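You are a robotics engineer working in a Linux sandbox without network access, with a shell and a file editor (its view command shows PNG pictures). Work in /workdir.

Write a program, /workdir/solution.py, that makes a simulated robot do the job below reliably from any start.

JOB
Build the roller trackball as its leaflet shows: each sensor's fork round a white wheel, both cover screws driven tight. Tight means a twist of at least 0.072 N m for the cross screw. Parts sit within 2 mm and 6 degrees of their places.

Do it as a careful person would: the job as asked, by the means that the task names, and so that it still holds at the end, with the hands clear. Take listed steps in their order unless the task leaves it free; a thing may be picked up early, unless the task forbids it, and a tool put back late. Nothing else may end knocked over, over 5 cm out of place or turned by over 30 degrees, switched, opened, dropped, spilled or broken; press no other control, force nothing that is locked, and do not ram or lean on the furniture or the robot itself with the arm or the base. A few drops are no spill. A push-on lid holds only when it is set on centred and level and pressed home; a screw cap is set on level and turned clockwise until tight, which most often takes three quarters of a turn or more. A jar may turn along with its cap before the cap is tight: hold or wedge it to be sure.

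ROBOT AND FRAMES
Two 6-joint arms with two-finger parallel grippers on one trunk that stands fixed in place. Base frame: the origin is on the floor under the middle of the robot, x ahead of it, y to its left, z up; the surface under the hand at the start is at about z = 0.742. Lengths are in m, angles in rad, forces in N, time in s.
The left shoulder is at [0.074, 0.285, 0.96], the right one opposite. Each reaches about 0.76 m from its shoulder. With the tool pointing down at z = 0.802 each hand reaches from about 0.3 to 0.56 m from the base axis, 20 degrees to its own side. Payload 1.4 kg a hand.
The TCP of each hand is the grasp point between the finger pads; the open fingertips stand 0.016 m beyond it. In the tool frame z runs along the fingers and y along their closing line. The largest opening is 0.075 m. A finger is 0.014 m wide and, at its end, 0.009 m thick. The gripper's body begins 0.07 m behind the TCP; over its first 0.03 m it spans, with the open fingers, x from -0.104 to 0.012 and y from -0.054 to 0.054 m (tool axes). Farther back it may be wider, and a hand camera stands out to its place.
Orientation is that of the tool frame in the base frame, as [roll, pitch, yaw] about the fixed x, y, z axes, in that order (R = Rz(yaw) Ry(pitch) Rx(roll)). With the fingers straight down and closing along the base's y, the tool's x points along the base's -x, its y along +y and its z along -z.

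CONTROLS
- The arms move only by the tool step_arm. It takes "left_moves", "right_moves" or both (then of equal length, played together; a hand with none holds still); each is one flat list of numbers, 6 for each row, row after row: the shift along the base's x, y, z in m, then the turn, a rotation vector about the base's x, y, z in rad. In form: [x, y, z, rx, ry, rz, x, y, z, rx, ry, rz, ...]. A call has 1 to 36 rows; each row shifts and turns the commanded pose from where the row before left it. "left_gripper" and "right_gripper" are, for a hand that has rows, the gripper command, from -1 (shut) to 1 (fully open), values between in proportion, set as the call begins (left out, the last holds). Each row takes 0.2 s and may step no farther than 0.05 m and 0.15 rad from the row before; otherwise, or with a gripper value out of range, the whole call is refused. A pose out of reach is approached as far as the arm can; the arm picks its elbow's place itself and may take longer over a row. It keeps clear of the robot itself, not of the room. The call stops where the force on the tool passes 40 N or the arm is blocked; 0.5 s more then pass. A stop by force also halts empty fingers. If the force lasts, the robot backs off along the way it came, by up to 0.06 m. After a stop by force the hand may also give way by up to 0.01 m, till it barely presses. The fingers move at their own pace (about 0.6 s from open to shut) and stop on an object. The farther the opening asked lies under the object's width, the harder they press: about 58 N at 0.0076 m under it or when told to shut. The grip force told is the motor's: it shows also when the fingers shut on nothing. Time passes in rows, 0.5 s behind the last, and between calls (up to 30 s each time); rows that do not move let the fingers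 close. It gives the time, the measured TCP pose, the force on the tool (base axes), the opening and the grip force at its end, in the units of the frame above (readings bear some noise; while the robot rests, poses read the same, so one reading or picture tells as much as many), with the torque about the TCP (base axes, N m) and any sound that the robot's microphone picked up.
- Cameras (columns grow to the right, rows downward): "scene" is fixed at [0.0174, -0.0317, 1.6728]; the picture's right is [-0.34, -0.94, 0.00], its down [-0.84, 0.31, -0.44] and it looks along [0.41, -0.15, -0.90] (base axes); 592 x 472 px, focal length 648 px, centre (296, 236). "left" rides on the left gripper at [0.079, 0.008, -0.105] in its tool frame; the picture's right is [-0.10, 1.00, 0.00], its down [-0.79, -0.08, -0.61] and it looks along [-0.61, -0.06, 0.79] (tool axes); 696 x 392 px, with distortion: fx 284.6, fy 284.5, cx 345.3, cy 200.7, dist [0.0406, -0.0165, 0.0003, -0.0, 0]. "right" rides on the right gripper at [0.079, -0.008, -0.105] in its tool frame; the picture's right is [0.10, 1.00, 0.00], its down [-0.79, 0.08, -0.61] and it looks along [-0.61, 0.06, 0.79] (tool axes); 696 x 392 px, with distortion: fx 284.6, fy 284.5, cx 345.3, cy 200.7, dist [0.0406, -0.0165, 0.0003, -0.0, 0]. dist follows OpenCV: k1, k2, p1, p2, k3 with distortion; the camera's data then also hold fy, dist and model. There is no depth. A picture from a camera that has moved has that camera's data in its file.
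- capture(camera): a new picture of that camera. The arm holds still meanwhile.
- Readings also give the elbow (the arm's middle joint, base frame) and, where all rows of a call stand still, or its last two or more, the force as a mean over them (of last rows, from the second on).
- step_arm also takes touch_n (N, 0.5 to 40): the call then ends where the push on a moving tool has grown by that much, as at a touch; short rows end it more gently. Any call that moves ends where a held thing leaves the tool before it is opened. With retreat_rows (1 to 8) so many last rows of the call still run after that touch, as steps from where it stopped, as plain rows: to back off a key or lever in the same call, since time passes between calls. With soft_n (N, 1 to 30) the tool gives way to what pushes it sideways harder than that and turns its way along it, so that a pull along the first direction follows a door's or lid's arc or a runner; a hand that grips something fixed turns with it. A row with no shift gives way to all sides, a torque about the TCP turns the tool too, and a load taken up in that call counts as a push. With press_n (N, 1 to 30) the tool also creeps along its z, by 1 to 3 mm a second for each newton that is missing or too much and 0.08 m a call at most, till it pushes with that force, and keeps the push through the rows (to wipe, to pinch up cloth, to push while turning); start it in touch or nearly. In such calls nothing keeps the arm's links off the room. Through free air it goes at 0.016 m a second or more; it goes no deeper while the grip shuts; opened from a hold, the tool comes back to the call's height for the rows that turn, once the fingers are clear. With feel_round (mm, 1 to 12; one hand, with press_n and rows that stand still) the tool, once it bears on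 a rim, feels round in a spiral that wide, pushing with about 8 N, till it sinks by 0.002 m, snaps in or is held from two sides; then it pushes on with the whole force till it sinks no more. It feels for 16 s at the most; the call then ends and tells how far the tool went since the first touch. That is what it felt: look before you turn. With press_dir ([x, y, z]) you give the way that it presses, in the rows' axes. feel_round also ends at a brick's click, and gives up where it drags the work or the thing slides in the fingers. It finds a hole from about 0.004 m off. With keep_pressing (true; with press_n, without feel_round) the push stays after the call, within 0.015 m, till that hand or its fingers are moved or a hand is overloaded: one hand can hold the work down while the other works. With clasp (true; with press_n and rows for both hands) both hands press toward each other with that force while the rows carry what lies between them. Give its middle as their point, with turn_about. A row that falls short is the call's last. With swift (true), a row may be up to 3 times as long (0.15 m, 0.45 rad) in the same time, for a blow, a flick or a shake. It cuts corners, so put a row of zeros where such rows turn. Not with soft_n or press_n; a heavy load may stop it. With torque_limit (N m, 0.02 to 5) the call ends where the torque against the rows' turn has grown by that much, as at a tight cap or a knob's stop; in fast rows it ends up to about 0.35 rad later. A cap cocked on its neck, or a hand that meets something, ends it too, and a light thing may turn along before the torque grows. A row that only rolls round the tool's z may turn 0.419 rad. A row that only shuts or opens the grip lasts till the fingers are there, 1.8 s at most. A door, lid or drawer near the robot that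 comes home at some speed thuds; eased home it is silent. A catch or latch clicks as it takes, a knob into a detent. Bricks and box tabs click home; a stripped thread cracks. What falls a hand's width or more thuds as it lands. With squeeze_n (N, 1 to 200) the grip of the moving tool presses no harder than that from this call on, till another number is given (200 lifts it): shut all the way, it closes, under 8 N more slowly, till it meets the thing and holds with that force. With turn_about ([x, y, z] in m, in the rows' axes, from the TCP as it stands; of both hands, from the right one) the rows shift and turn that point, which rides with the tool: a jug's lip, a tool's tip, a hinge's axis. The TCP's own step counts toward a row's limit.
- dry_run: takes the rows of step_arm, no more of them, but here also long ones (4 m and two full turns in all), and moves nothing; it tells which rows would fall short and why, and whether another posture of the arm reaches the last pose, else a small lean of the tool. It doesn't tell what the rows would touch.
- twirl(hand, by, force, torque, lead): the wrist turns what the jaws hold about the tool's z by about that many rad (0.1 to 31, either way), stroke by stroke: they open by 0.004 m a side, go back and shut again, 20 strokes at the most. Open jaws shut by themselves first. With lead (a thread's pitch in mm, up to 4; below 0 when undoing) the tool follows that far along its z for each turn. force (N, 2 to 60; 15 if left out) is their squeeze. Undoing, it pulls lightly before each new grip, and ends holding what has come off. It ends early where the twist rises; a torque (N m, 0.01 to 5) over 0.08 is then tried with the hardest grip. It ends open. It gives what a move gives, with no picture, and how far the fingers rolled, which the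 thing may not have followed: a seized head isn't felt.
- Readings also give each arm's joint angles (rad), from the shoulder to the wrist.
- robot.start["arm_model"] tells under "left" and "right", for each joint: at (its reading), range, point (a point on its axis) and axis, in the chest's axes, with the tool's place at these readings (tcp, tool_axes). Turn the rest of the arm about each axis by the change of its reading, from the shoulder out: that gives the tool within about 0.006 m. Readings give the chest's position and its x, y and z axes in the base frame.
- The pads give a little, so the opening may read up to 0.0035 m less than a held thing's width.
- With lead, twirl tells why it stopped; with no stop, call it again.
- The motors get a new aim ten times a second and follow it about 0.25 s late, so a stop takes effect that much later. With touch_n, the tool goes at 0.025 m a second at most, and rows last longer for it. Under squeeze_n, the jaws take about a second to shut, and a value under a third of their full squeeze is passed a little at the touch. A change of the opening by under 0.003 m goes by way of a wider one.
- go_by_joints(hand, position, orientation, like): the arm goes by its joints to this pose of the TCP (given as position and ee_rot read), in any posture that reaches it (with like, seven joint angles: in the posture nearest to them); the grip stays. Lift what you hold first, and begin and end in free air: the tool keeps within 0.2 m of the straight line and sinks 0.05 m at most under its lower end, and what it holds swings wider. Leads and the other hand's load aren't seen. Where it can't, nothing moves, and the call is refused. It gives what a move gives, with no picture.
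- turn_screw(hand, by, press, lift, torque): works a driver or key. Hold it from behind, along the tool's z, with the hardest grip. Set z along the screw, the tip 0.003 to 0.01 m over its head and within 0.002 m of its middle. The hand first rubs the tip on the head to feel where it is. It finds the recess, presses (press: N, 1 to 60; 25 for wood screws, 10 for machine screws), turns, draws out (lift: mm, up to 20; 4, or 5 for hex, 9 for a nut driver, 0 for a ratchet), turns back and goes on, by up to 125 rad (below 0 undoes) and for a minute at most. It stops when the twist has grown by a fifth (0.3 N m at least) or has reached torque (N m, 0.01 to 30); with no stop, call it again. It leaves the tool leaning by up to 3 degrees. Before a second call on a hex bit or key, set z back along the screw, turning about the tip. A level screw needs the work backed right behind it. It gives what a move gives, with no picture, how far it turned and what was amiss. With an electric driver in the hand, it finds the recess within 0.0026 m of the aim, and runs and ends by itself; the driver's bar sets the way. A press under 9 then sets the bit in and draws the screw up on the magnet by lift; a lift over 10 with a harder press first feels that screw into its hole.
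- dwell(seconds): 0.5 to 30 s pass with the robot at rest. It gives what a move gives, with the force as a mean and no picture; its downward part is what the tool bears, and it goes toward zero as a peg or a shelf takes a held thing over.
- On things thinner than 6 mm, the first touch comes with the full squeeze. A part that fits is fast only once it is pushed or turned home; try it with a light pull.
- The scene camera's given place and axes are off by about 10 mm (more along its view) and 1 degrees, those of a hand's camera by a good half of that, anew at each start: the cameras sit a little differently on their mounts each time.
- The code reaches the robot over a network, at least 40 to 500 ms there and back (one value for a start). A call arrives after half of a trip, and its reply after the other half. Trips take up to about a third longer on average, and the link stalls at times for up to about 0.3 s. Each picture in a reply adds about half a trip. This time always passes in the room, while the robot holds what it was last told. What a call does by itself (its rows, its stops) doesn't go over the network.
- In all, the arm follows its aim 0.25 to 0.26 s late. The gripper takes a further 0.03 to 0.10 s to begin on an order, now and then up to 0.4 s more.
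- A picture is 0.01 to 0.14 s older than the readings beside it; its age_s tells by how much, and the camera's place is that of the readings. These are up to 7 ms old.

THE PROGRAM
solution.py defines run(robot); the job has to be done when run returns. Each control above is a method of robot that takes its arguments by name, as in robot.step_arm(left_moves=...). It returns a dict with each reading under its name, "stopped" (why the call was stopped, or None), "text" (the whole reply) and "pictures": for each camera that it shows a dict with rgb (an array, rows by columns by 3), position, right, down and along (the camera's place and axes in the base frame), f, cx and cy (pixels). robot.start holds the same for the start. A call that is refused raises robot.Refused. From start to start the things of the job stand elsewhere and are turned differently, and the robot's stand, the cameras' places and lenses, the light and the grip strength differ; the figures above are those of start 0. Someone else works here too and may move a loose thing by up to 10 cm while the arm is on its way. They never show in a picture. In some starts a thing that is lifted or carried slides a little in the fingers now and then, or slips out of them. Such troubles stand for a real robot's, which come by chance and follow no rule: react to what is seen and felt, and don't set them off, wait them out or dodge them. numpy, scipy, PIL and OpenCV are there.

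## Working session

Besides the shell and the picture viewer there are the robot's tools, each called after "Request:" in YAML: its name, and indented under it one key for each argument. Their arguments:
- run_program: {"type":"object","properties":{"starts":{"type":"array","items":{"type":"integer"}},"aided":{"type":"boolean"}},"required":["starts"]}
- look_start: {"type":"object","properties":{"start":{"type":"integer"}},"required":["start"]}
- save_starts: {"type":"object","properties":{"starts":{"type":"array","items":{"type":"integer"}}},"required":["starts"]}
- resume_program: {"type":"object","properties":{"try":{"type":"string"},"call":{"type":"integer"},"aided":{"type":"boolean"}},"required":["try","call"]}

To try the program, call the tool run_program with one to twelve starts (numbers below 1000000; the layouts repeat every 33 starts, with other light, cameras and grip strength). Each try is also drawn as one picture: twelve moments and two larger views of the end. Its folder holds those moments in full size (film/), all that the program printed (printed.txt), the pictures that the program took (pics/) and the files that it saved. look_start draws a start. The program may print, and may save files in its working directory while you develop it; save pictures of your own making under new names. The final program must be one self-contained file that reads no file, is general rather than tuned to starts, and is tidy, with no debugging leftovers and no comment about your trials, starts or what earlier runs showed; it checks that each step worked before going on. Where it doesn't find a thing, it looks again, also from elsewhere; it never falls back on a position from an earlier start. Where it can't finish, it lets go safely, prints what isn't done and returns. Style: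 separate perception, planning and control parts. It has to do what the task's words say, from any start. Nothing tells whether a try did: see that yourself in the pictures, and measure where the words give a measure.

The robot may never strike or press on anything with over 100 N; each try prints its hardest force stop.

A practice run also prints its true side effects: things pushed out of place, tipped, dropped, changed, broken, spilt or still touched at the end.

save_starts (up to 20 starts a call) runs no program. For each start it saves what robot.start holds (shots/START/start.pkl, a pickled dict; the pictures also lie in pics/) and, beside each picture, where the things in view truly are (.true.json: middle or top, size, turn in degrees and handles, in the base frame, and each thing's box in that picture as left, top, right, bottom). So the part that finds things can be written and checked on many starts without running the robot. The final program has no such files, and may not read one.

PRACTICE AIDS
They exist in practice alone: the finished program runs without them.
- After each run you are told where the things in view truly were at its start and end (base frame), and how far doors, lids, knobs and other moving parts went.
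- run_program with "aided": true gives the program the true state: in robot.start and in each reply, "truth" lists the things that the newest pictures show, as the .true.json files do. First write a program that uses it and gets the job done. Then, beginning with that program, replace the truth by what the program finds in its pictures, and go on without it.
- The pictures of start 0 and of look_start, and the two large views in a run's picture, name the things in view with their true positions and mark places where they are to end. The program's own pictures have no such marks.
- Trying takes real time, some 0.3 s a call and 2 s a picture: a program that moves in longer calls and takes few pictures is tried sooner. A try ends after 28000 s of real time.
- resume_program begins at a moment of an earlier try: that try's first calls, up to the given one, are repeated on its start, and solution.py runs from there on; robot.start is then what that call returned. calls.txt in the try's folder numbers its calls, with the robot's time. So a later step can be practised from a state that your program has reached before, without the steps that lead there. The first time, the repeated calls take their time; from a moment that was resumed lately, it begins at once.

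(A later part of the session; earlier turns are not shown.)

```bash
cd /workdir && cat src/h_plan.py
```

```text
# ======================================================================================
# Planning
# ======================================================================================

class Trouble(Exception):
    """A step cannot go on as planned."""


class Barred(Trouble):
    """A move has been given up before it began."""


def tool_down(x, y, z, yaw=0.0, pitch=0.0):
    """A tool's pose with the fingers down; a pitch (degrees) swings them away from the camera's side."""
    return flat(x, y, yaw * DEG, z) @ turn(y=np.pi - pitch * DEG)


def lattice(xs, ys, zs, spacing):
    """Points on the faces of a box, no farther apart than a spacing (all in mm), the face at its greatest z first."""
    axes = [np.linspace(high, low, int(abs(high - low) / spacing) + 2) for low, high in (zs, ys, xs)]
    points = np.array(list(itertools.product(*axes)))[:, ::-1]
    return points[((points == points.min(0)) | (points == points.max(0))).any(1)] * MM


@functools.lru_cache(maxsize=None)
def finger_skin(opening):
    """Points on the solid of the fingers, which is stepped and stouter than they look, at an opening in mm."""
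    steps = [((-7, 6.5), 9.4, (8, 16), 3.5), ((-35, 6), 9.4, (4, 8), 3.5), ((-35, 6), 9.4, (-12, -4), 8),
             ((-55, 6), 18.2, (-20, -12.5), 7), ((-92, 6), 24.4, (-56, -33), 13)]
    return np.vstack([lattice(xs, (way * opening / 2, way * (opening / 2 + thickness)), zs, spacing)
                      for xs, thickness, zs, spacing in steps for way in (1, -1)])


@functools.lru_cache(maxsize=None)
def body_skins(name):
    """Points on a hand's body, its wrist and its camera, in the tool's frame."""
    return [lattice((-104, 12), (-54, 54), (-100, -62), 25), lattice((-100, 45), (-60, 60), (-135, -100), 40),
            lattice((-84, -4), (-40, 40), (-200, -135), 42), lattice((-94, 6), (-50, 50), (-270, -200), 75),
            lattice((54, 104), np.array([-25, 25]) + (8 if name == "left" else -8), (-130, -80), 26)]


def hand_skin(name, opening):
    return np.vstack([finger_skin(opening), *body_skins(name)])


@functools.lru_cache(maxsize=None)
def hand_solid(name, opening):
    return Shape([(points / MM, "finger") for points in (finger_skin(opening), *body_skins(name))], 100)


class Grip:
    """A way to hold a thing: the tool's pose in its frame, and its width between the pads."""

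    def __init__(self, frame, width, opening, cost=0.0):
        self.frame, self.width, self.opening, self.cost = frame, width, opening, cost


def pinch(point, depth, yaw, pitch, tilt=0.0):
    """The tool's pose that pinches a point (mm), with the fingertips reaching a depth below it."""
    along = 15 - (depth - 5 * abs(np.sin(pitch * DEG))) / np.cos(pitch * DEG)
    return spot(*point, yaw) @ turn(x=tilt * DEG) @ turn(y=np.pi - pitch * DEG) @ spot(1, 0, -along)


@functools.lru_cache(maxsize=None)
def grips_of(shape):
    """The grips from above on each kind of part."""
    pitches, round_about = (-10, 0, 10, 20, 30, 40), range(0, 360, 15)
    if shape in (ENCODER, IDLER):
        grips = [(pinch((0, 0, 0), 4.5, yaw, pitch, tilt), 11.6, 7, abs(tilt) / 40)
                 for yaw in (0, 180) for pitch in pitches for tilt in (-24, -12, 0, 12, 24)]
    elif shape is SENSOR:
        grips = [(pinch((0, 0, 27.9 - reach / 2), reach / 2, yaw, pitch), 16 if yaw % 180 else 9.6, 7, (11 - reach) / 5)
                 for yaw in range(0, 360, 90) for pitch in (-30, -20, *pitches) for reach in (7.5, 11)]
    elif shape is BALL:
        grips = [(pinch((0, 0, 0), 8, yaw, pitch), 50.4, 12, 0) for yaw in round_about for pitch in pitches]
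    elif shape is COVER:
        grips = [(pinch((0, 0, 28.2), 3.0, yaw, pitch), 57.8, 10, 1 - np.cos(4 * yaw * DEG))
                 for yaw in round_about for pitch in pitches[:-1]]
    elif shape is SCREW:
        grips = [(pinch((0, 0, -2), 4, yaw, pitch), 9, 8, 0) for yaw in round_about for pitch in pitches]
    elif shape is DRIVER:
        grips = [(pinch((-18, 0, 0), 7, 0, pitch), 26.5, 16, 0) for pitch in (-22, -15, -8, 0)]
    else:
        grips = [(spot(0, 0, 0, side) @ pinch((53.15, along, 16), 6, yaw, pitch), 5.7, 8, abs(along) / 10)
                 for side in range(0, 360, 90) for along in (-8, 0, 8) for yaw in (90, 270) for pitch in pitches[:-1]]
        grips += [(pinch((*hole, 34.5), 5.5, yaw, pitch), 14, 10, 1) for hole in SCREW_HOLES for yaw in (45, 225) for pitch in pitches[:-1]]
    return [Grip(frame, width * MM, (width + margin) * MM, cost) for frame, width, margin, cost in grips
            if shape.gap(apply(frame, finger_skin(round(width + 2))), 2 * MM).min() > 0.6 * MM]


# Held aslant like this, the screwdriver points at the wrist, which then stays in place while it turns the screwdriver.
DRIVING_GRIP = Grip(spot(-50, 0, 0) @ turn(y=np.pi / 2) @ turn(z=np.pi / 2) @ turn(y=-14.2 * DEG) @ spot(2, 0, 0), 30 * MM, 52 * MM)


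def symmetries_of(shape):
    """The turns of a part that make no difference to how it sits."""
    spins = [turn(x=tilt * DEG) for tilt in (-24, -12, 0, 12, 24)]
    if shape in (ENCODER, IDLER):
        return spins + [turn(z=np.pi) @ spin for spin in spins if shape is IDLER]
    return [turn(z=yaw * DEG) for yaw in range(0, 360, {BALL: 15, SCREW: 15, COVER: 180}.get(shape, 360))]


class Planner:
    """Judges poses by reach and clearance, and chooses grips and ways."""

    ROOM = 14 * MM
    HOVER = 35 * MM
    SCREW_REACH = 0.385
    PLACES = list(itertools.product(np.arange(0.26, 0.47, 0.025), np.arange(-0.36, 0.15, 0.025)))

    def __init__(self, world, survey):
        self.world, self.survey = world, survey
        self.barred = []

    def clearance(self, points, skipped=None, added=()):
        """For each set of points, the least distance from the table, the things on it and the wall."""
        cloud = points.reshape(-1, 3)
        heights = self.survey.heights[CHART.cells(cloud)]
        gaps = np.minimum((cloud[:, 2] - TABLE - heights) * np.where(heights > 0.04, 0.35, 1), np.minimum(cloud[:, 1] - self.survey.wall, self.ROOM))
        low = np.flatnonzero(cloud[:, 2] < TABLE + 0.09)
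        for thing in [*self.world.present(), *added]:
            if not isinstance(thing.root(), Hand) and skipped not in (thing, thing.root()):
                gaps[low] = np.minimum(gaps[low], thing.shape.gap(apply(inverse(thing.where()), cloud[low]), self.ROOM))
        return gaps.reshape(points.shape[:-1]).min(-1)

    def distance_from(self, hand, points):
        """For each set of points, how far it keeps from a hand and what that holds, beyond a margin."""
        bodies = [(hand_solid(hand.name, round(hand.opening / MM)), hand.where())]
        bodies += [(thing.shape, thing.where()) for thing in self.world.present() if thing.carrier is hand]
        gaps = np.min([shape.gap(apply(inverse(frame), points.reshape(-1, 3)), 2 * self.ROOM) for shape, frame in bodies], 0)
        return gaps.reshape(points.shape[:-1]).min(-1) - self.ROOM

    def reach_cost(self, hand, joints):
        """Grows toward the joints' limits, the robot's own stand and postures found barred; infinite beyond reach."""
        read = hand.read_of(joints)
        leeway, costs = hand.chain.leeway(read), np.full(joints.shape[:-1], np.inf)
        within = leeway > 0.06
        points = apply(hand.chain.tool_at(read[within]), np.vstack([finger_skin(75)[::40], np.vstack(body_skins(hand.name))[::2]]))
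        stand = np.maximum(points[..., 0] - 0.162, points[..., 2] - 0.858).min(-1)
        costs[within] = (np.maximum(0.3 - leeway[within], 0) / 0.15) ** 2 \
            + np.where(stand > 0.006, (np.maximum(0.033 - stand, 0) / 0.014) ** 2, np.inf)
        for posture in [posture for owner, posture in self.barred if owner is hand]:
            costs += 8 * np.exp(-(np.abs(joints - posture).max(-1) / 0.25) ** 2)
        return costs

    def ease(self, hand, tools, lift=HOVER):
        """The cost of reaching each of some tool poses from a height above it."""
        joints = hand.chain.solve(tools)
        costs = self.reach_cost(hand, joints)
        within = np.isfinite(costs)
        costs[within] = np.maximum(costs[within], self.reach_cost(hand, hand.chain.solve(shift(z=lift) @ tools[within])))
        return costs + (1 + tools[..., 2, 2]) * 8 + 0.15 * joints[..., 5] ** 2

    def room_cost(self, hand, tool, grip, thing, added=()):
        """The cost of the narrow places round a hand that takes or leaves a thing."""
        cloud = np.vstack([finger_skin(round(grip.width / MM)), hand_skin(hand.name, round(grip.opening / MM))])
        room = self.clearance(apply(tool, cloud), thing, added)
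        return (max(6 * MM - room, 0) / (2 * MM)) ** 2 if room > (-3 if thing.carrier is hand else 0.5) * MM else np.inf

    def takings(self, thing, hands=HANDS):
        """The (cost, hand, grip) by which a thing can be taken, or the grip that holds it now."""
        if isinstance(thing.carrier, Hand):
            return [(0.0, thing.carrier, Grip(inverse(thing.frame), thing.grip.width, thing.grip.opening))]
        grips = grips_of(thing.shape)
        tools = thing.where() @ np.array([grip.frame for grip in grips])
        found = [(cost + grip.cost + self.room_cost(hand, tool, grip, thing), hand, grip)
                 for hand in (self.world.hands[name] for name in hands)
                 for cost, tool, grip in zip(self.ease(hand, tools), tools, grips) if cost < 12]
        return [taking for taking in found if np.isfinite(taking[0])]

    def transfer(self, thing, seats, extra=0.0, lift=HOVER, hands=HANDS):
        """The best (cost, hand, grip, seat's index) for bringing a thing to one of some seats."""
        seats = np.array(seats)
        options = [(cost, hand, grip, index) for taking, hand, grip in self.takings(thing, hands)
                   for index, cost in enumerate(taking + extra + self.ease(hand, seats @ grip.frame, lift)) if cost < np.inf]
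        best = (np.inf, None, None, None)
        for cost, hand, grip, index in sorted(options, key=lambda option: option[0])[:400]:
            if cost < best[0] - 0.3:
                cost += self.room_cost(hand, seats[index] @ grip.frame, grip, thing)
                best = min(best, (cost, hand, grip, index), key=lambda option: option[0])
        return best

    def free_poses(self, thing, places, yaws, margin, lying=np.eye(4)):
        """The poses, of some places and yaws, at which a thing that lies in some way has bare table under and round it."""
        free = self.survey.bare & (self.survey.heights == 0)
        for other in self.world.present():
            if other.carrier is None and other is not thing:
                free &= ~footprint(other)
        corners = apply(lying, thing.shape.corners)
        low, high = corners.min(0) - margin, corners.max(0) + margin
        base = np.array([(x, y, 0) for x in np.linspace(low[0], high[0], 17) for y in np.linspace(low[1], high[1], 17)])
        poses = np.array([flat(*place, yaw) for place in places for yaw in yaws])
        return poses[free[CHART.cells(apply(poses, base))].all(1)] @ lying

    def relay(self, thing, seat):
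        """Where to stand a part down so that it can be taken anew by a grip that suits its seat."""
        poses = self.free_poses(thing, self.PLACES, np.arange(0, 360, 30) * DEG, 20 * MM)
        onward = np.full(len(poses), np.inf)
        for hand, grip in itertools.product(self.world.hands.values(), grips_of(thing.shape)):
            cost = grip.cost + self.ease(hand, (seat @ grip.frame)[None])[0]
            if cost < 6 and len(poses):
                cost += self.room_cost(hand, seat @ grip.frame, grip, thing)
                onward = np.minimum(onward, cost + self.ease(hand, poses @ grip.frame))
        if not np.isfinite(onward).any():
            raise Trouble(f"no place to regrip the {thing.name}")
        return poses, onward + np.linalg.norm(poses[:, :2, 3] - thing.where()[:2, 3], axis=1) * 2

    def fitting_costs(self, thing, seat, fitted, moves):
        """The cost of bringing a part to its seat among fitted ones, for each of some moves of the housing."""
        costs = np.full(len(moves), np.inf)
        takings = sorted(self.takings(thing), key=lambda taking: taking[0])
        for name in HANDS:
            hand, options = self.world.hands[name], []
            for cost, _, grip in [taking for taking in takings if taking[1] is hand][:16]:
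                for symmetry in symmetries_of(thing.shape):
                    tool = seat @ symmetry @ grip.frame
                    options.append((cost + self.room_cost(hand, tool, grip, thing, fitted), tool))
            for cost, tool in sorted(options, key=lambda option: option[0])[:30]:
                open_to_gain = cost < costs
                costs[open_to_gain] = np.minimum(costs[open_to_gain], cost + self.ease(hand, moves[open_to_gain] @ tool))
        return costs

    def stations(self, housing, groups):
        """Poses for the housing, its own first, and what the job costs at each; groups are (parts, seats)."""
        here = housing.where()
        places = [here[:2, 3], *itertools.product(np.arange(0.27, 0.42, 0.02), np.arange(-0.26, 0.0, 0.02))]
        poses = self.free_poses(housing, places, yaw_of(here) + np.arange(0, 360, 15) * DEG, 5 * MM)
        poses = np.array([here] + [here @ turn(z=k * np.pi / 2) for k in (1, 2, 3)] + list(poses[::1 + len(poses) // 400]))
        costs = (np.maximum(self.screw_reach(poses) - self.SCREW_REACH, 0) / 0.016) ** 2 + (np.maximum(0.31 - poses[:, 0, 3], 0) / 0.022) ** 2
        fitted, moves = [], poses @ inverse(here)
        for parts, seats in groups:
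            fitted += [Thing("fitted", parts[0].shape, seat, housing) for seat in seats]
            table = [[np.minimum(self.fitting_costs(part, here @ seat, [other for other in fitted if other.frame is not seat], moves),
                                 8 if part.shape is SENSOR else 50) for seat in seats] for part in parts]
            costs += np.min([sum(row[index] for row, index in zip(table, order))
                             for order in itertools.permutations(range(len(seats)), len(parts))], 0)
        return poses, costs

    def screw_reach(self, poses):
        """How far the farther screw is from the right arm's base, for poses of the housing."""
        holes = apply(poses, np.c_[SCREW_HOLES, (0, 0)] * MM)
        return np.linalg.norm((holes - self.world.hands["right"].chain.base)[..., :2], axis=-1).max(-1)

    def vantages(self, place):
        """Hands and their poses, the best first, for close looks at a place from different sides."""
        sights = [(x, z, yaw, pitch) for x in (0, 35, 70) for z in (60, 95, 130) for yaw in range(0, 360, 30)
                  for pitch in (-10, 10, 30)]
        tools = np.array([tool_down(*place, yaw, pitch) @ spot(-x, 0, -z) for x, z, yaw, pitch in sights])
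        options = [(cost + z / 25 + x / 70 + 0.5 * (hand.name == "left"), hand, tool) for hand in self.world.hands.values()
                   for cost, tool, (x, z, _, _) in zip(self.ease(hand, tools, 0), tools, sights) if cost < np.inf]
        taken = []
        for _, hand, tool in sorted(options, key=lambda option: option[0]):
            sight = unit((tool @ hand.mount)[:3, 3] - place)
            past_stand = place[0] + sight[0] / sight[2] * (0.87 - place[2]) > min(0.175, place[0])
            if past_stand and all(sight @ other < np.cos(25 * DEG) for other in taken) \
                    and self.clearance(apply(tool, hand_skin(hand.name, 75))) > 0.9 * self.ROOM:
                taken.append(sight)
                yield hand, tool

    def side_views(self, thing, tip, drop):
        """Poses, the best first, from which the free hand sees the tip of a held thing and the housing under it."""
        holder, hand, housing = thing.carrier, self.world.other(thing.carrier), self.world.things["housing"]
        target = apply(holder.where(), tip)
        marks = apply(thing.where(), thing.shape.points)
        marks = marks[np.linalg.norm(marks - target, axis=1) < 0.06]
        marks = marks[::1 + len(marks) // 60]
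        eyes = np.array([target + rotation((0, 0, bearing * DEG)) @ rotation((0, -rise * DEG, 0)) @ [distance, 0, 0]
                         for bearing in range(0, 360, 20) for rise in (27, 36, 46, 56) for distance in (0.16, 0.19, 0.225, 0.27)])
        across = np.linalg.norm(np.cross(unit(eyes - target), unit(apply(holder.where(), holder.mount[:3, 3]) - target)), axis=1)
        clear = np.array([np.mean(holder.shape().cast(eye, unit(points - eye))[0] > np.linalg.norm(points - eye, axis=1))
                          for points in [apply(inverse(holder.where()), marks)] for eye in apply(inverse(holder.where()), eyes)])
        blur = np.linalg.norm(eyes - target, axis=1) / 0.04 / np.maximum(across * clear, 0.01)
        turns = np.array([(turn(z=yaw * DEG) @ turn(x=tilt * DEG) @ tool_down(0, 0, 0, 0, pitch) @ hand.mount)[:3, :3]
                          for yaw in range(0, 360, 20) for pitch in (-15, 5, 25) for tilt in (-25, 0, 25)])
        aims = np.einsum("tij,ei->etj", turns, unit(target - eyes))
        eye, way = np.nonzero((aims[..., 2] > 0.72) & (blur[:, None] < 25))
        cameras = np.tile(np.eye(4), (len(eye), 1, 1))
        cameras[:, :3, :3], cameras[:, :3, 3] = turns[way], eyes[eye]
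        tools, view = cameras @ inverse(hand.mount), View(hand, hand.first_picture)
        costs = blur[eye] + self.reach_cost(hand, hand.chain.solve(tools))
        for points, weight in ((marks, 20), (apply(housing.where(), housing.shape.points[::40]), 6)):
            costs += weight * (1 - view.takes_in((points - eyes[eye, None]) @ turns[way]).mean(1))
        wrists = apply(tools, hand.chain.wrist[None])[:, 0]
        apart = wrists - apply(holder.where(), holder.chain.wrist)
        costs += (np.maximum(0.22 - np.linalg.norm(apart[:, :2], axis=1), 0) / 0.02) ** 2
        costs[apart[:, 1] / hand.chain.base[1] < 0.25] = np.inf
        for index in np.argsort(costs)[:min(1500, np.sum(costs < 35))]:
            cloud = apply(tools[index], hand_skin(hand.name, 75))
            if costs[index] < np.inf and self.clearance(cloud) > 0.9 * self.ROOM \
                    and self.distance_from(holder, np.vstack([cloud, cloud + drop * UP])) > 0.9 * self.ROOM:
                costs[np.linalg.norm(wrists - wrists[index], axis=1) < 0.03] = np.inf
                yield tools[index]

    def lifted(self, hand, joints, height):
        """Joint angles that raise the tool, drawing it in toward the shoulder where the reach needs it."""
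        tool = hand.chain.tool_at(joints)
        inward = unit((hand.chain.base - tool[:3, 3]) * [1, 1, 0])
        ways = [(1, 0), (1, 0.4), (1, 0.8), (1, 1.4), (0.5, 0.7), (0.5, 1.4), (0.2, 0.6), (0, 0)]
        tries = hand.chain.solve(np.array([pose(height * (up * UP + share * inward)) @ tool for up, share in ways]))
        return tries[(np.minimum(self.reach_cost(hand, tries), 50) + [0, 0.5, 1, 1.5, 4, 5, 8, 12]
                      + 100 * (hand.chain.leeway(hand.read_of(tries)) < 0)).argmin()]

    def driving(self, hand, tip, place):
        """The tool's pose, at the start of half a turn, that has a held driver's tip at a place and the wrist over it."""
        outward, axis = unit((place - hand.chain.base) * [1, 1, 0]), unit(tip - hand.chain.wrist)
        upright = tool_down(0, 0, 0, np.arctan2(outward[1], outward[0]) / DEG + 90) \
            @ turn(*np.cross(axis, UP) / np.sinc(np.arccos(axis[2]) / np.pi))
        tools = np.array([pose(place) @ turn(*np.cross(outward, UP) * lean * DEG) @ upright @ pose(-tip) for lean in np.arange(0, 4, 0.5)])
        leeway = hand.chain.leeway(hand.read_of(hand.chain.solve(tools)))
        return tools[np.minimum(leeway, 0.09).argmax()]

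    def ways(self, hand, goal):
        """Lists of joint angles to pass through, the best first, from where a hand is to a goal and clear of everything."""
        if hand.chain.leeway(hand.read_of(goal)) < -0.02:
            return []
        start, opening = hand.joints(), round(hand.opening / MM)
        cloud = [hand_skin(hand.name, opening)[::2]]
        cloud += [apply(thing.frame, thing.shape.points[::1 + len(thing.shape.points) // 150])
                  for thing in self.world.present() if thing.carrier is hand]
        home = hand.chain.solve(pose(hand.chain.base) @ turn(z=(start[0] + goal[0]) / 2) @ tool_down(0.29, 0, 0.93))
        home[5] = (start[5] + goal[5]) / 2
        found = []
        for height, detour in itertools.chain(itertools.product((0, 0.03, 0.06, 0.1), [[]]), [(0.04, [home])]):
            stations = [start, self.lifted(hand, start, height), *detour, self.lifted(hand, goal, height), goal] \
                if height else [start, goal]
            path = np.vstack([np.linspace(a, b, 3 + int(np.abs(b - a).max() / 0.06)) for a, b in zip(stations, stations[1:])])
            swept = apply(hand.chain.tool_at(path), np.vstack(cloud))
            room = np.minimum(self.clearance(swept), self.distance_from(self.world.other(hand), swept))
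            allowed = min(room[0], room[-1], self.ROOM)
            if room.min() > min(allowed, 2 * MM) - MM:
                found.append((20 * height + len(detour) + np.maximum(allowed - room, 0).max() / (2 * MM)
                              + 3 * np.isinf(self.reach_cost(hand, path[2:-1])).any(), stations[1:]))
        return [stations for _, stations in sorted(found, key=lambda way: way[0])]
```

```bash
cd /workdir && cat src/i_arm.py src/k_job.py
```

```text
# ======================================================================================
# Control
# ======================================================================================

def eased(count):
    """Shares of a way, from just after its start to its end, that begin and end gently."""
    return (1 - np.cos(np.pi * np.arange(1, count + 1) / count)) / 2


class Arm:
    """Moves one soft arm: it leads each joint by its friction, and learns that friction as it goes."""

    STIFFNESS = np.array([80, 80, 80, 10, 10, 10])
    BANDS = np.array([9.5, 26.5, 16.5, 15.5, 14, 13.8]) * 1e-3
    CENTRES = np.array([0, -4, -2.5, -2, 0, 0]) * 1e-3
    SCATTER = np.array([2.0, 3.0, 3.5, 3.0, 2.0, 2.0]) * 1e-3
    WEIGHTS = {HOUSING: 6.9, COVER: 1.5, DRIVER: 1.0}

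    def __init__(self, robot, world, name):
        self.robot, self.world, self.name = robot, world, name
        self.hand, self.chain = world.hands[name], world.hands[name].chain
        self.command = self.chain.tool_at(self.hand.read)
        self.adrift = False
        self.friction = np.c_[self.CENTRES, self.BANDS]
        self.friction_spread = np.array([np.diag([3e-3, 0.2 * band]) ** 2 for band in self.BANDS])

    def call(self, control, **arguments):
        """Runs one of the robot's controls and takes in its readings."""
        try:
            reply = getattr(self.robot, control)(**arguments)
        except self.robot.Refused as refusal:
            raise Trouble(str(refusal)) from None
        for hand in self.world.hands.values():
            hand.note(reply)
        return reply

    def held(self):
        return next((thing for thing in self.world.things.values() if thing.carrier is self.hand), None)

    def let_drift(self):
        """Notes that the robot has moved the commanded pose by itself."""
        self.command, self.adrift = self.chain.tool_at(self.hand.read), True

    def send(self, commands, **options):
        """Commands a row of joint readings, as steps of the tool; the robot takes these to four decimals."""
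        rows = []
        for goal in self.chain.tool_at(np.clip(commands, *self.chain.limits.T)):
            gap = gap_between(self.command, goal)
            for left in range(int(max(np.linalg.norm(gap[:3]) / 0.049, np.linalg.norm(gap[3:]) / 0.147)) + 1, 0, -1):
                rows.append((gap_between(self.command, goal) / left).round(4))
                self.command = moved_by(self.command, rows[-1])
        for first in range(0, len(rows), 36):
            reply = self.call("step_arm", **{self.name + "_moves": np.concatenate(rows[first:first + 36]).tolist()}, **options)
            reason = reply["stopped"] or next((f"{key}: {reply[key]}" for key in reply if "out of reach" in key), None)
            if reason:
                self.let_drift()
                raise Trouble(reason)

    def lead(self, path):
        """For a path of true joint angles: the commands, and at its end the readings, ways of moving and slack command."""
        at, reads = self.hand.read, self.hand.read_of(np.array(path))
        ways, commands = np.zeros(6), []
        for read, load, (centre, band) in zip(reads, self.bearing(reads), self.friction.T + self.loaded(reads)):
            moving = np.abs(read - at) > 4e-4
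            ways, at = np.where(moving, np.sign(read - at), ways), np.where(moving, read, at)
            commands.append(at + centre + load + ways * band)
        return commands, at, ways, at + centre

    def pressing(self, force, joints, point=np.zeros(3)):
        """The lead that makes a point of the tool press down with a force, at one set of joint angles or many."""
        tools, points, axes = self.chain.forward(joints)
        return -force * np.cross(axes, apply(tools, point[None]) - points)[..., 2] / self.STIFFNESS

    def follow(self, path, push=0.0, opening=None):
        """Takes the joints along a path of true angles, pushes down at its end, and leaves them slack."""
        commands, at, ways, slack = self.lead(path)
        load = self.bearing(at)
        if push:
            commands += [commands[-1] + share * (self.pressing(push, at) - load) for share in (0.5, 1)]
        self.send(commands + [commands[-1]] * 2 + [slack if push else slack + load], **self.jaws(opening))
        if not push and not self.adrift:
            self.learn(ways, at - self.hand.read)

    def bearing(self, reads):
        """The lead that each joint needs to bear the weight of the held thing."""
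        thing = self.held()
        return self.pressing(-self.WEIGHTS.get(thing.shape, 0), reads, thing.frame[:3, 3]) if thing else np.zeros_like(reads)

    def loaded(self, reads):
        """How the arm's weight shifts and widens the friction of the shoulder and the elbow."""
        tools, points, axes = self.chain.forward(reads)
        masses = np.stack([points[:, 2], points[:, 3], tools[:, :3] @ [-0.03, 0, -0.1, 1]], 1)
        loads = np.zeros((len(reads), 1, 6))
        for joint, usual in ((1, 0.8), (2, 0.4)):
            loads[:, 0, joint] = np.abs(np.cross(axes[:, joint, None], masses - points[:, joint, None])[..., 2] @ [1, 0.8, 1]) - usual
        return loads * [[-6e-3], [26e-3]]

    def learn(self, ways, lags):
        for joint in np.flatnonzero(ways):
            slope = np.array([1, ways[joint]])
            spread = self.friction_spread[joint] + np.diag([1.0e-3, 0.5e-3]) ** 2
            gain = spread @ slope / (slope @ spread @ slope + self.SCATTER[joint] ** 2)
            self.friction[joint] += gain * np.clip(lags[joint], -8e-3, 8e-3)
            self.friction_spread[joint] = spread - np.outer(gain, slope @ spread)
        usual, leeway = np.c_[self.CENTRES, self.BANDS], np.c_[2 * self.SCATTER, 0.4 * self.BANDS]
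        self.friction = np.clip(self.friction, usual - leeway, usual + leeway)

    def jaws(self, opening):
        return {} if opening is None else {self.name + "_gripper": float(np.clip(opening / 0.0375 - 1, -1, 1))}

    def set_jaws(self, opening, **options):
        self.send([self.chain.solve(self.command)] * 2, **self.jaws(opening), **options)

    def grasp(self, grip):
        """Shuts the jaws; they open again unless they meet the width of the grip."""
        self.set_jaws(0, squeeze_n=200)
        if -4.5 * MM < self.hand.opening - grip.width < 2 * MM:
            return True
        self.set_jaws(grip.opening)
        return False

    def course(self, stations):
        """A path by the joints through some stations."""
        stations = np.array([self.hand.joints(), *stations])
        places = self.chain.tool_at(stations)[:, :3, 3]
        rows = np.maximum(np.linalg.norm(np.diff(places, axis=0), axis=1) / 0.026,
                          np.abs(np.diff(stations, axis=0)).max(1) / 0.085) + 0.1
        marks = np.r_[0, np.cumsum(rows)]
        shares = eased(int(marks[-1]) + 3) * marks[-1]
        return list(np.array([np.interp(shares, marks, column) for column in stations.T]).T)

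    def outline(self, path, count):
        """A few long rows that stand for a path in a dry run."""
        commands = np.clip(self.lead(path)[0], *self.chain.limits.T)
        tools = [self.command, *self.chain.tool_at(commands[np.unique(np.linspace(0, len(path) - 1, count).astype(int))])]
        return [gap_between(start, end) for start, end in zip(tools, tools[1:])]

    def line(self, goals, pace, start=None):
        """Joint angles along straight lines through some poses of the tool."""
        poses = [self.hand.where() if start is None else start]
        for goal in goals:
            gap = gap_between(poses[-1], goal)
            count = int(max(np.linalg.norm(gap[:3]) / pace, np.linalg.norm(gap[3:]) / (8 * pace))) + 2
            poses += [moved_by(poses[-1], gap * share) for share in eased(count)]
        path = self.chain.solve(np.array(poses[1:]))
        if self.chain.leeway(self.hand.read_of(path)).min() < -0.02:
            raise Barred(f"the {self.name} hand cannot reach that far")
        return list(path)

    def slide(self, *goals, pace=6 * MM, push=0.0):
        self.follow(self.line(goals, pace), push)

    def rise(self, height, pace=6 * MM):
        self.slide(shift(z=height) @ self.hand.where(), pace=pace)

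    def resync(self):
        """Makes the commanded pose known again; the hand has to be in free air."""
        tool = self.chain.tool_at(self.hand.read)
        self.call("go_by_joints", hand=self.name, position=tool[:3, 3].tolist(),
                  orientation=Rotation.from_matrix(tool[:3, :3]).as_euler("xyz").tolist())
        self.command, self.adrift = tool, False
        self.set_jaws(None)

    def misfit(self, goal, point, size):
        """The weighted error at a point of the tool, and how each joint changes it."""
        tool, weights = self.hand.where(), np.array([1, 1, 1, 0.6 * size, 0.6 * size, size])
        slopes = adjoint(pose(-tool[:3, :3] @ point)) @ self.chain.jacobian(self.hand.joints())
        return weights * gap_between(tool @ pose(point), goal @ pose(point)), weights[:, None] * slopes

    def trim(self, goal, point, size, tolerance, landing=False):
        """Works off a small error with as few joints as will do; for a landing the shoulder is left to finish it."""
        for patience in np.linspace(1, 2.4, 10):
            error, slopes = self.misfit(goal, point, size)
            if landing:
                along = np.outer(unit(slopes[:, 1]), unit(slopes[:, 1]))
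                error, slopes = error - along @ error, slopes - 0.75 * along @ slopes
            if np.linalg.norm(error) < tolerance * patience:
                return
            steps = [np.linalg.lstsq(slopes * used, error, rcond=1e-3)[0]
                     for used in itertools.product((0, 1), (0,) if landing else (0, 1), *[(0, 1)] * 4) if any(used)]
            scatter = (0.6 * self.SCATTER * np.linalg.norm(slopes, axis=0)) ** 2
            step = min(steps, key=lambda step: np.sum((error - slopes @ step) ** 2) + scatter @ (np.abs(step) > 1e-9)
                       + (8 * MM) ** 2 * step @ step)
            self.follow([self.hand.joints() + step])

    def poised(self, goal, height):
        """The pose from which the shoulder alone brings the tool down by a height to a goal."""
        joints = self.chain.solve(goal)
        joints[1] += height / self.chain.jacobian(joints)[2, 1]
        return self.chain.tool_at(joints)

    def dip(self, goal, point):
        """Joint angles by which the shoulder alone takes a point of the tool to its height at a goal."""
        error, slopes = self.misfit(goal, point, 0)
        return [self.hand.joints() + np.eye(6)[1] * share * error[2] / slopes[2, 1] for share in (*eased(5), 1)]

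    def land(self, goal, point, depth, push):
        """Lowers the tool by the shoulder alone to the height of a goal, then straight on by a depth."""
        path = self.dip(goal, point)
        rim = self.chain.tool_at(path[-1])
        self.follow(path + self.line([shift(z=-depth) @ rim], 1.5 * MM, rim), push)

    def orbit(self, point, angles, pitch=0.0):
        """Joint angles that turn the tool about the line from its wrist to a point, and lower it as along a thread."""
        start, axis = self.hand.where() @ pose(point), unit(point - self.chain.wrist)
        return self.chain.solve(np.array([shift(z=-pitch * angle / (2 * np.pi)) @ start @ turn(*angle * axis) @ pose(-point)
                                          for angle in angles]))

    def half_turn(self, point, force, pitch):
        """The commands that press a point of the tool down (three rows), then take the tool half a turn round it."""
        path = self.orbit(point, np.r_[0, 0, np.linspace(0, np.pi, 25)], pitch) + [0, 1e-3, 0, 0, 0, 0]
        return self.lead(path)[0] + self.pressing(force, path, point) * np.r_[0.5, np.ones(len(path) - 1)][:, None]

    def view(self):
        return View(self.hand, Picture(self.robot.capture(camera=self.name)["pictures"][self.name], self.hand.gain))


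class Job(Handler):
    """The steps of the leaflet."""

    SEATS = {ENCODER: ENCODER_SEATS, IDLER: [IDLER_SEAT], SENSOR: SENSOR_SEATS, BALL: [BALL_SEAT], COVER: [COVER_SEAT],
             SCREW: SCREW_SEATS}
    # How the small parts show from high up: class of colour, height over the table, and least and greatest area (square mm).
    BLOBS = {BALL: (RED, 0.03, (1100, 3200)), SENSOR: (GREEN, 0.022, (50, 800)), IDLER: (OTHER, 0.01, (100, 600)),
             ENCODER: (DARK, 0.01, (150, 1200)), SCREW: (DARK, 0.005, (40, 350))}
    HOUSING_LIFT = 0.02

    def __init__(self, robot):
        super().__init__(robot)
        for name, shape in (("housing", HOUSING), ("cover", COVER), ("rest", LOADED_REST), ("screwdriver", DRIVER),
                            ("ball", BALL), ("sensor 1", SENSOR), ("sensor 2", SENSOR)):
            self.things[name] = Thing(name, shape)
        self.driver_place = self.driver_grip = None

    def steps(self):
        return [("find the parts", self.find_parts),
                ("place the housing", self.place_housing),
                ("fit the encoder rollers", lambda: self.fit_all(ENCODER)),
                ("fit the idler roller", lambda: self.fit_all(ENCODER, IDLER)),
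                ("fit the sensors", self.fit_sensors),
                ("set the ball in", lambda: self.fit_all(BALL)),
                ("put the cover on", self.close),
                ("put the screws in", lambda: self.fit_all(SCREW)),
                ("drive the screws tight", self.drive_screws),
                ("put the screwdriver back", self.return_driver),
                ("take the hands clear", self.withdraw)]

    def attempt(self, name, step):
        """Runs a step, again after each trouble; returns whether it was done."""
        self.planner.barred.clear()
        for count in range(10):
            try:
                if count:
                    self.recover(count > 2)
                step()
                return True
            except Trouble as trouble:
                print(f"{name}: {trouble}")
        return False

    def recover(self, apart):
        """Brings the hands into free air, or well apart, and finds again what is no longer where it was."""
        for arm in 2 * list(self.arms.values()):
            self.regain(arm)
        for arm in 2 * list(self.arms.values()) * apart:
            with contextlib.suppress(Barred):
                self.park(arm)
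        self.find_parts()

    def give_up(self):
        """Sets down what the hands hold, and takes them clear."""
        for arm, _ in itertools.product(self.arms.values(), range(3)):
            with contextlib.suppress(Trouble):
                self.regain(arm)
                if arm.held():
                    self.put_away(arm.held())
                self.park(arm)

    def of_kind(self, shape):
        return [thing for thing in self.things.values() if thing.shape is shape]

    def lost(self):
        return [thing for thing in self.things.values() if thing.lost]

    def find_parts(self):
        """Finds the things whose places are not known: first where they were last, then all over the table."""
        for thing in self.lost():
            if thing.shape in RESTINGS and thing.frame[2, 3] > 0:
                self.find_again(thing)
        if not self.lost():
            return
        self.look_around()
        for rest in self.of_kind(LOADED_REST) if not self.things["rest"].lost else ():
            rest.shape = REST
            for name, shape, frame in zip(("encoder roller 1", "encoder roller 2", "idler roller", "screw 1", "screw 2"),
                                          (ENCODER, ENCODER, IDLER, SCREW, SCREW), ROLLER_RESTS + SCREW_RESTS):
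                self.things[name] = Thing(name, shape, frame, rest)
        if not any(thing.lost for thing in self.survey.landmarks()):
            self.survey.chart()
            for thing in self.lost():
                self.find_small(thing)
            self.survey.chart()
        if self.lost():
            raise Trouble("cannot find the " + " and the ".join(thing.name for thing in self.lost()))

    def find_again(self, part):
        """Looks for a part round its last place; it may turn out to be in its seat after all."""
        housing, seat = self.things["housing"], part.seat
        hints = [part.where()] + ([] if seat is None else [housing.where() @ seat])
        self.examine(part, np.r_[part.where()[:2, 3], TABLE + 0.02], hints)
        if part.lost:
            return
        part.seat = None
        if seat is not None and is_seated(part.shape, inverse(housing.where()) @ part.where(), seat):
            part.carrier, part.frame, part.seat, part.confirmed = housing, seat, seat, True

    def find_small(self, part):
        """Takes a close look at the blobs of a part's colour, those near its last place first, until it is found."""
        places = [place for place in self.survey.blobs(*self.BLOBS[part.shape]) if all(
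            np.linalg.norm((known.where()[:3, 3] - place)[:2]) > 15 * MM for known in self.world.present() if known.shape not in LARGE)]
        if part.frame[2, 3] > 0:
            places.sort(key=lambda place: np.linalg.norm((part.where()[:3, 3] - place)[:2]) > 0.13)
        for place in places[:6]:
            self.examine(part, place)
            if not part.lost:
                part.seat = None
                return

    def place_housing(self):
        """Turns and shifts the housing, where that brings its seats within easier reach."""
        housing = self.things["housing"]
        groups = [(self.of_kind(shape), self.SEATS[shape]) for shape in (ENCODER, IDLER, SENSOR)]
        for _ in range(3):
            poses, costs = self.planner.stations(housing, groups)
            cost, hand, grip, index = self.planner.transfer(housing, poses, costs)
            if cost + 5 > costs[0] and housing.carrier is None:
                return
            self.take(self.feasible((cost, hand), housing)[1], housing, grip, self.HOUSING_LIFT)
            self.lay_down(housing, poses[index], self.HOUSING_LIFT)
            if costs[index] < costs.min() + 5:
                return

    def fit_all(self, *shapes):
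        for shape in shapes:
            while any(part.seat is None for part in self.of_kind(shape)):
                self.fit_one_of(shape)

    def fit_one_of(self, shape):
        """Brings one of the loose parts of a kind to one of the empty seats."""
        housing, kind = self.things["housing"], self.of_kind(shape)
        parts = [part for part in kind if part.seat is None]
        seats = [seat for seat in self.SEATS[shape] if not any(
            part.seat is not None and np.allclose(part.seat[:3, 3], seat[:3, 3]) for part in kind)]
        turns = np.array(symmetries_of(shape))

        def plan(part, seat):
            return self.planner.transfer(part, housing.where() @ seat @ turns, lift=Fitting.ENTRIES[shape][1] * MM)

        costs = np.array([[min(plan(part, seat)[0], 30) for seat in seats] for part in parts])
        order = min(itertools.permutations(range(len(seats))), key=lambda order: costs[range(len(parts)), order].sum())
        first = min(range(len(parts)), key=lambda k: (not isinstance(parts[k].carrier, Hand), costs[k, order[k]]))
        part, seat = parts[first], seats[order[first]]
        if shape is SENSOR and costs[first, order[first]] > 9:
            self.regrip(part, housing.where() @ seat)
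        _, hand, grip, _ = self.feasible(plan(part, seat), part)
        self.take(hand, part, grip)
        Fitting(self, part, seat @ turns[self.feasible(plan(part, seat), part)[3]]).run()

    def fit_sensors(self):
        """Fits the sensors, and looks over all that the ball and the cover will hide."""
        self.fit_all(ENCODER, IDLER, SENSOR)
        housing = self.things["housing"]
        for arm in itertools.islice(self.vantages(apply(housing.where(), 0.04 * UP)), 1):
            self.check_seats([arm], [part for part in self.things.values() if part.carrier is housing and not part.confirmed])

    def close(self):
        """Puts the cover on; from then on the housing and all that is in it count as one thing."""
        self.fit_all(COVER)
        housing = self.things["housing"]
        for part in [part for part in self.things.values() if part.carrier is housing]:
            del self.things[part.name]
        housing.shape = CLOSED

    def drive_screws(self):
        """The left hand picks the screwdriver up, and the right hand takes it over from behind and turns it."""
        driver = self.things["screwdriver"]
        if driver.carrier is None:
            self.driver_place = driver.where()
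            _, hand, self.driver_grip, _ = self.feasible(self.planner.transfer(driver, [self.MEETING], lift=0, hands=["left"]), driver)
            self.take(hand, driver, self.driver_grip)
        if driver.carrier.name == "left":
            self.pass_over(driver, DRIVING_GRIP)
        for screw in self.of_kind(SCREW):
            if not screw.tight:
                Screwing(self, screw).run()
                screw.tight = True

    def return_driver(self):
        driver = self.things["screwdriver"]
        if driver.carrier.name == "right":
            self.pass_over(driver, self.driver_grip)
        self.lay_down(driver, self.driver_place)

    def withdraw(self):
        for arm in self.arms.values():
            self.park(arm)

    @staticmethod
    def feasible(plan, thing):
        if not np.isfinite(plan[0]):
            raise Trouble(f"there is no room or reach to move the {thing.name}")
        return plan

    def regrip(self, part, seat):
        """Stands a part down where it can be taken by a grip that suits its seat."""
        poses, onward = self.planner.relay(part, seat)
        _, hand, grip, index = self.feasible(self.planner.transfer(part, poses, onward), part)
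        self.take(hand, part, grip)
        self.lay_down(part, poses[index])

    def put_away(self, thing):
        """Sets a held thing down on bare table, the way up that it hangs."""
        lying = pose(np.zeros(3), thing.where()[:3, :3])
        lying = shift(z=-apply(lying, thing.shape.corners)[:, 2].min()) @ lying
        poses = self.planner.free_poses(thing, Planner.PLACES, np.arange(0, 360, 30) * DEG, 15 * MM, lying)
        index = self.feasible(self.planner.transfer(thing, poses), thing)[3]
        arm = self.use(thing.carrier)
        self.travel(arm, shift(z=Planner.HOVER) @ poses[index] @ inverse(thing.frame))
        arm.slide(poses[index] @ inverse(thing.frame), pace=3 * MM)
        self.release(arm, thing, None)


def run(robot):
    job = Job(robot)
    steps = job.steps()
    for index, (name, step) in enumerate(steps):
        if not job.attempt(name, step):
            job.give_up()
            print("Not done: " + "; ".join(name for name, _ in steps[index:]) + ".")
            return
    print("The trackball is built.")
```

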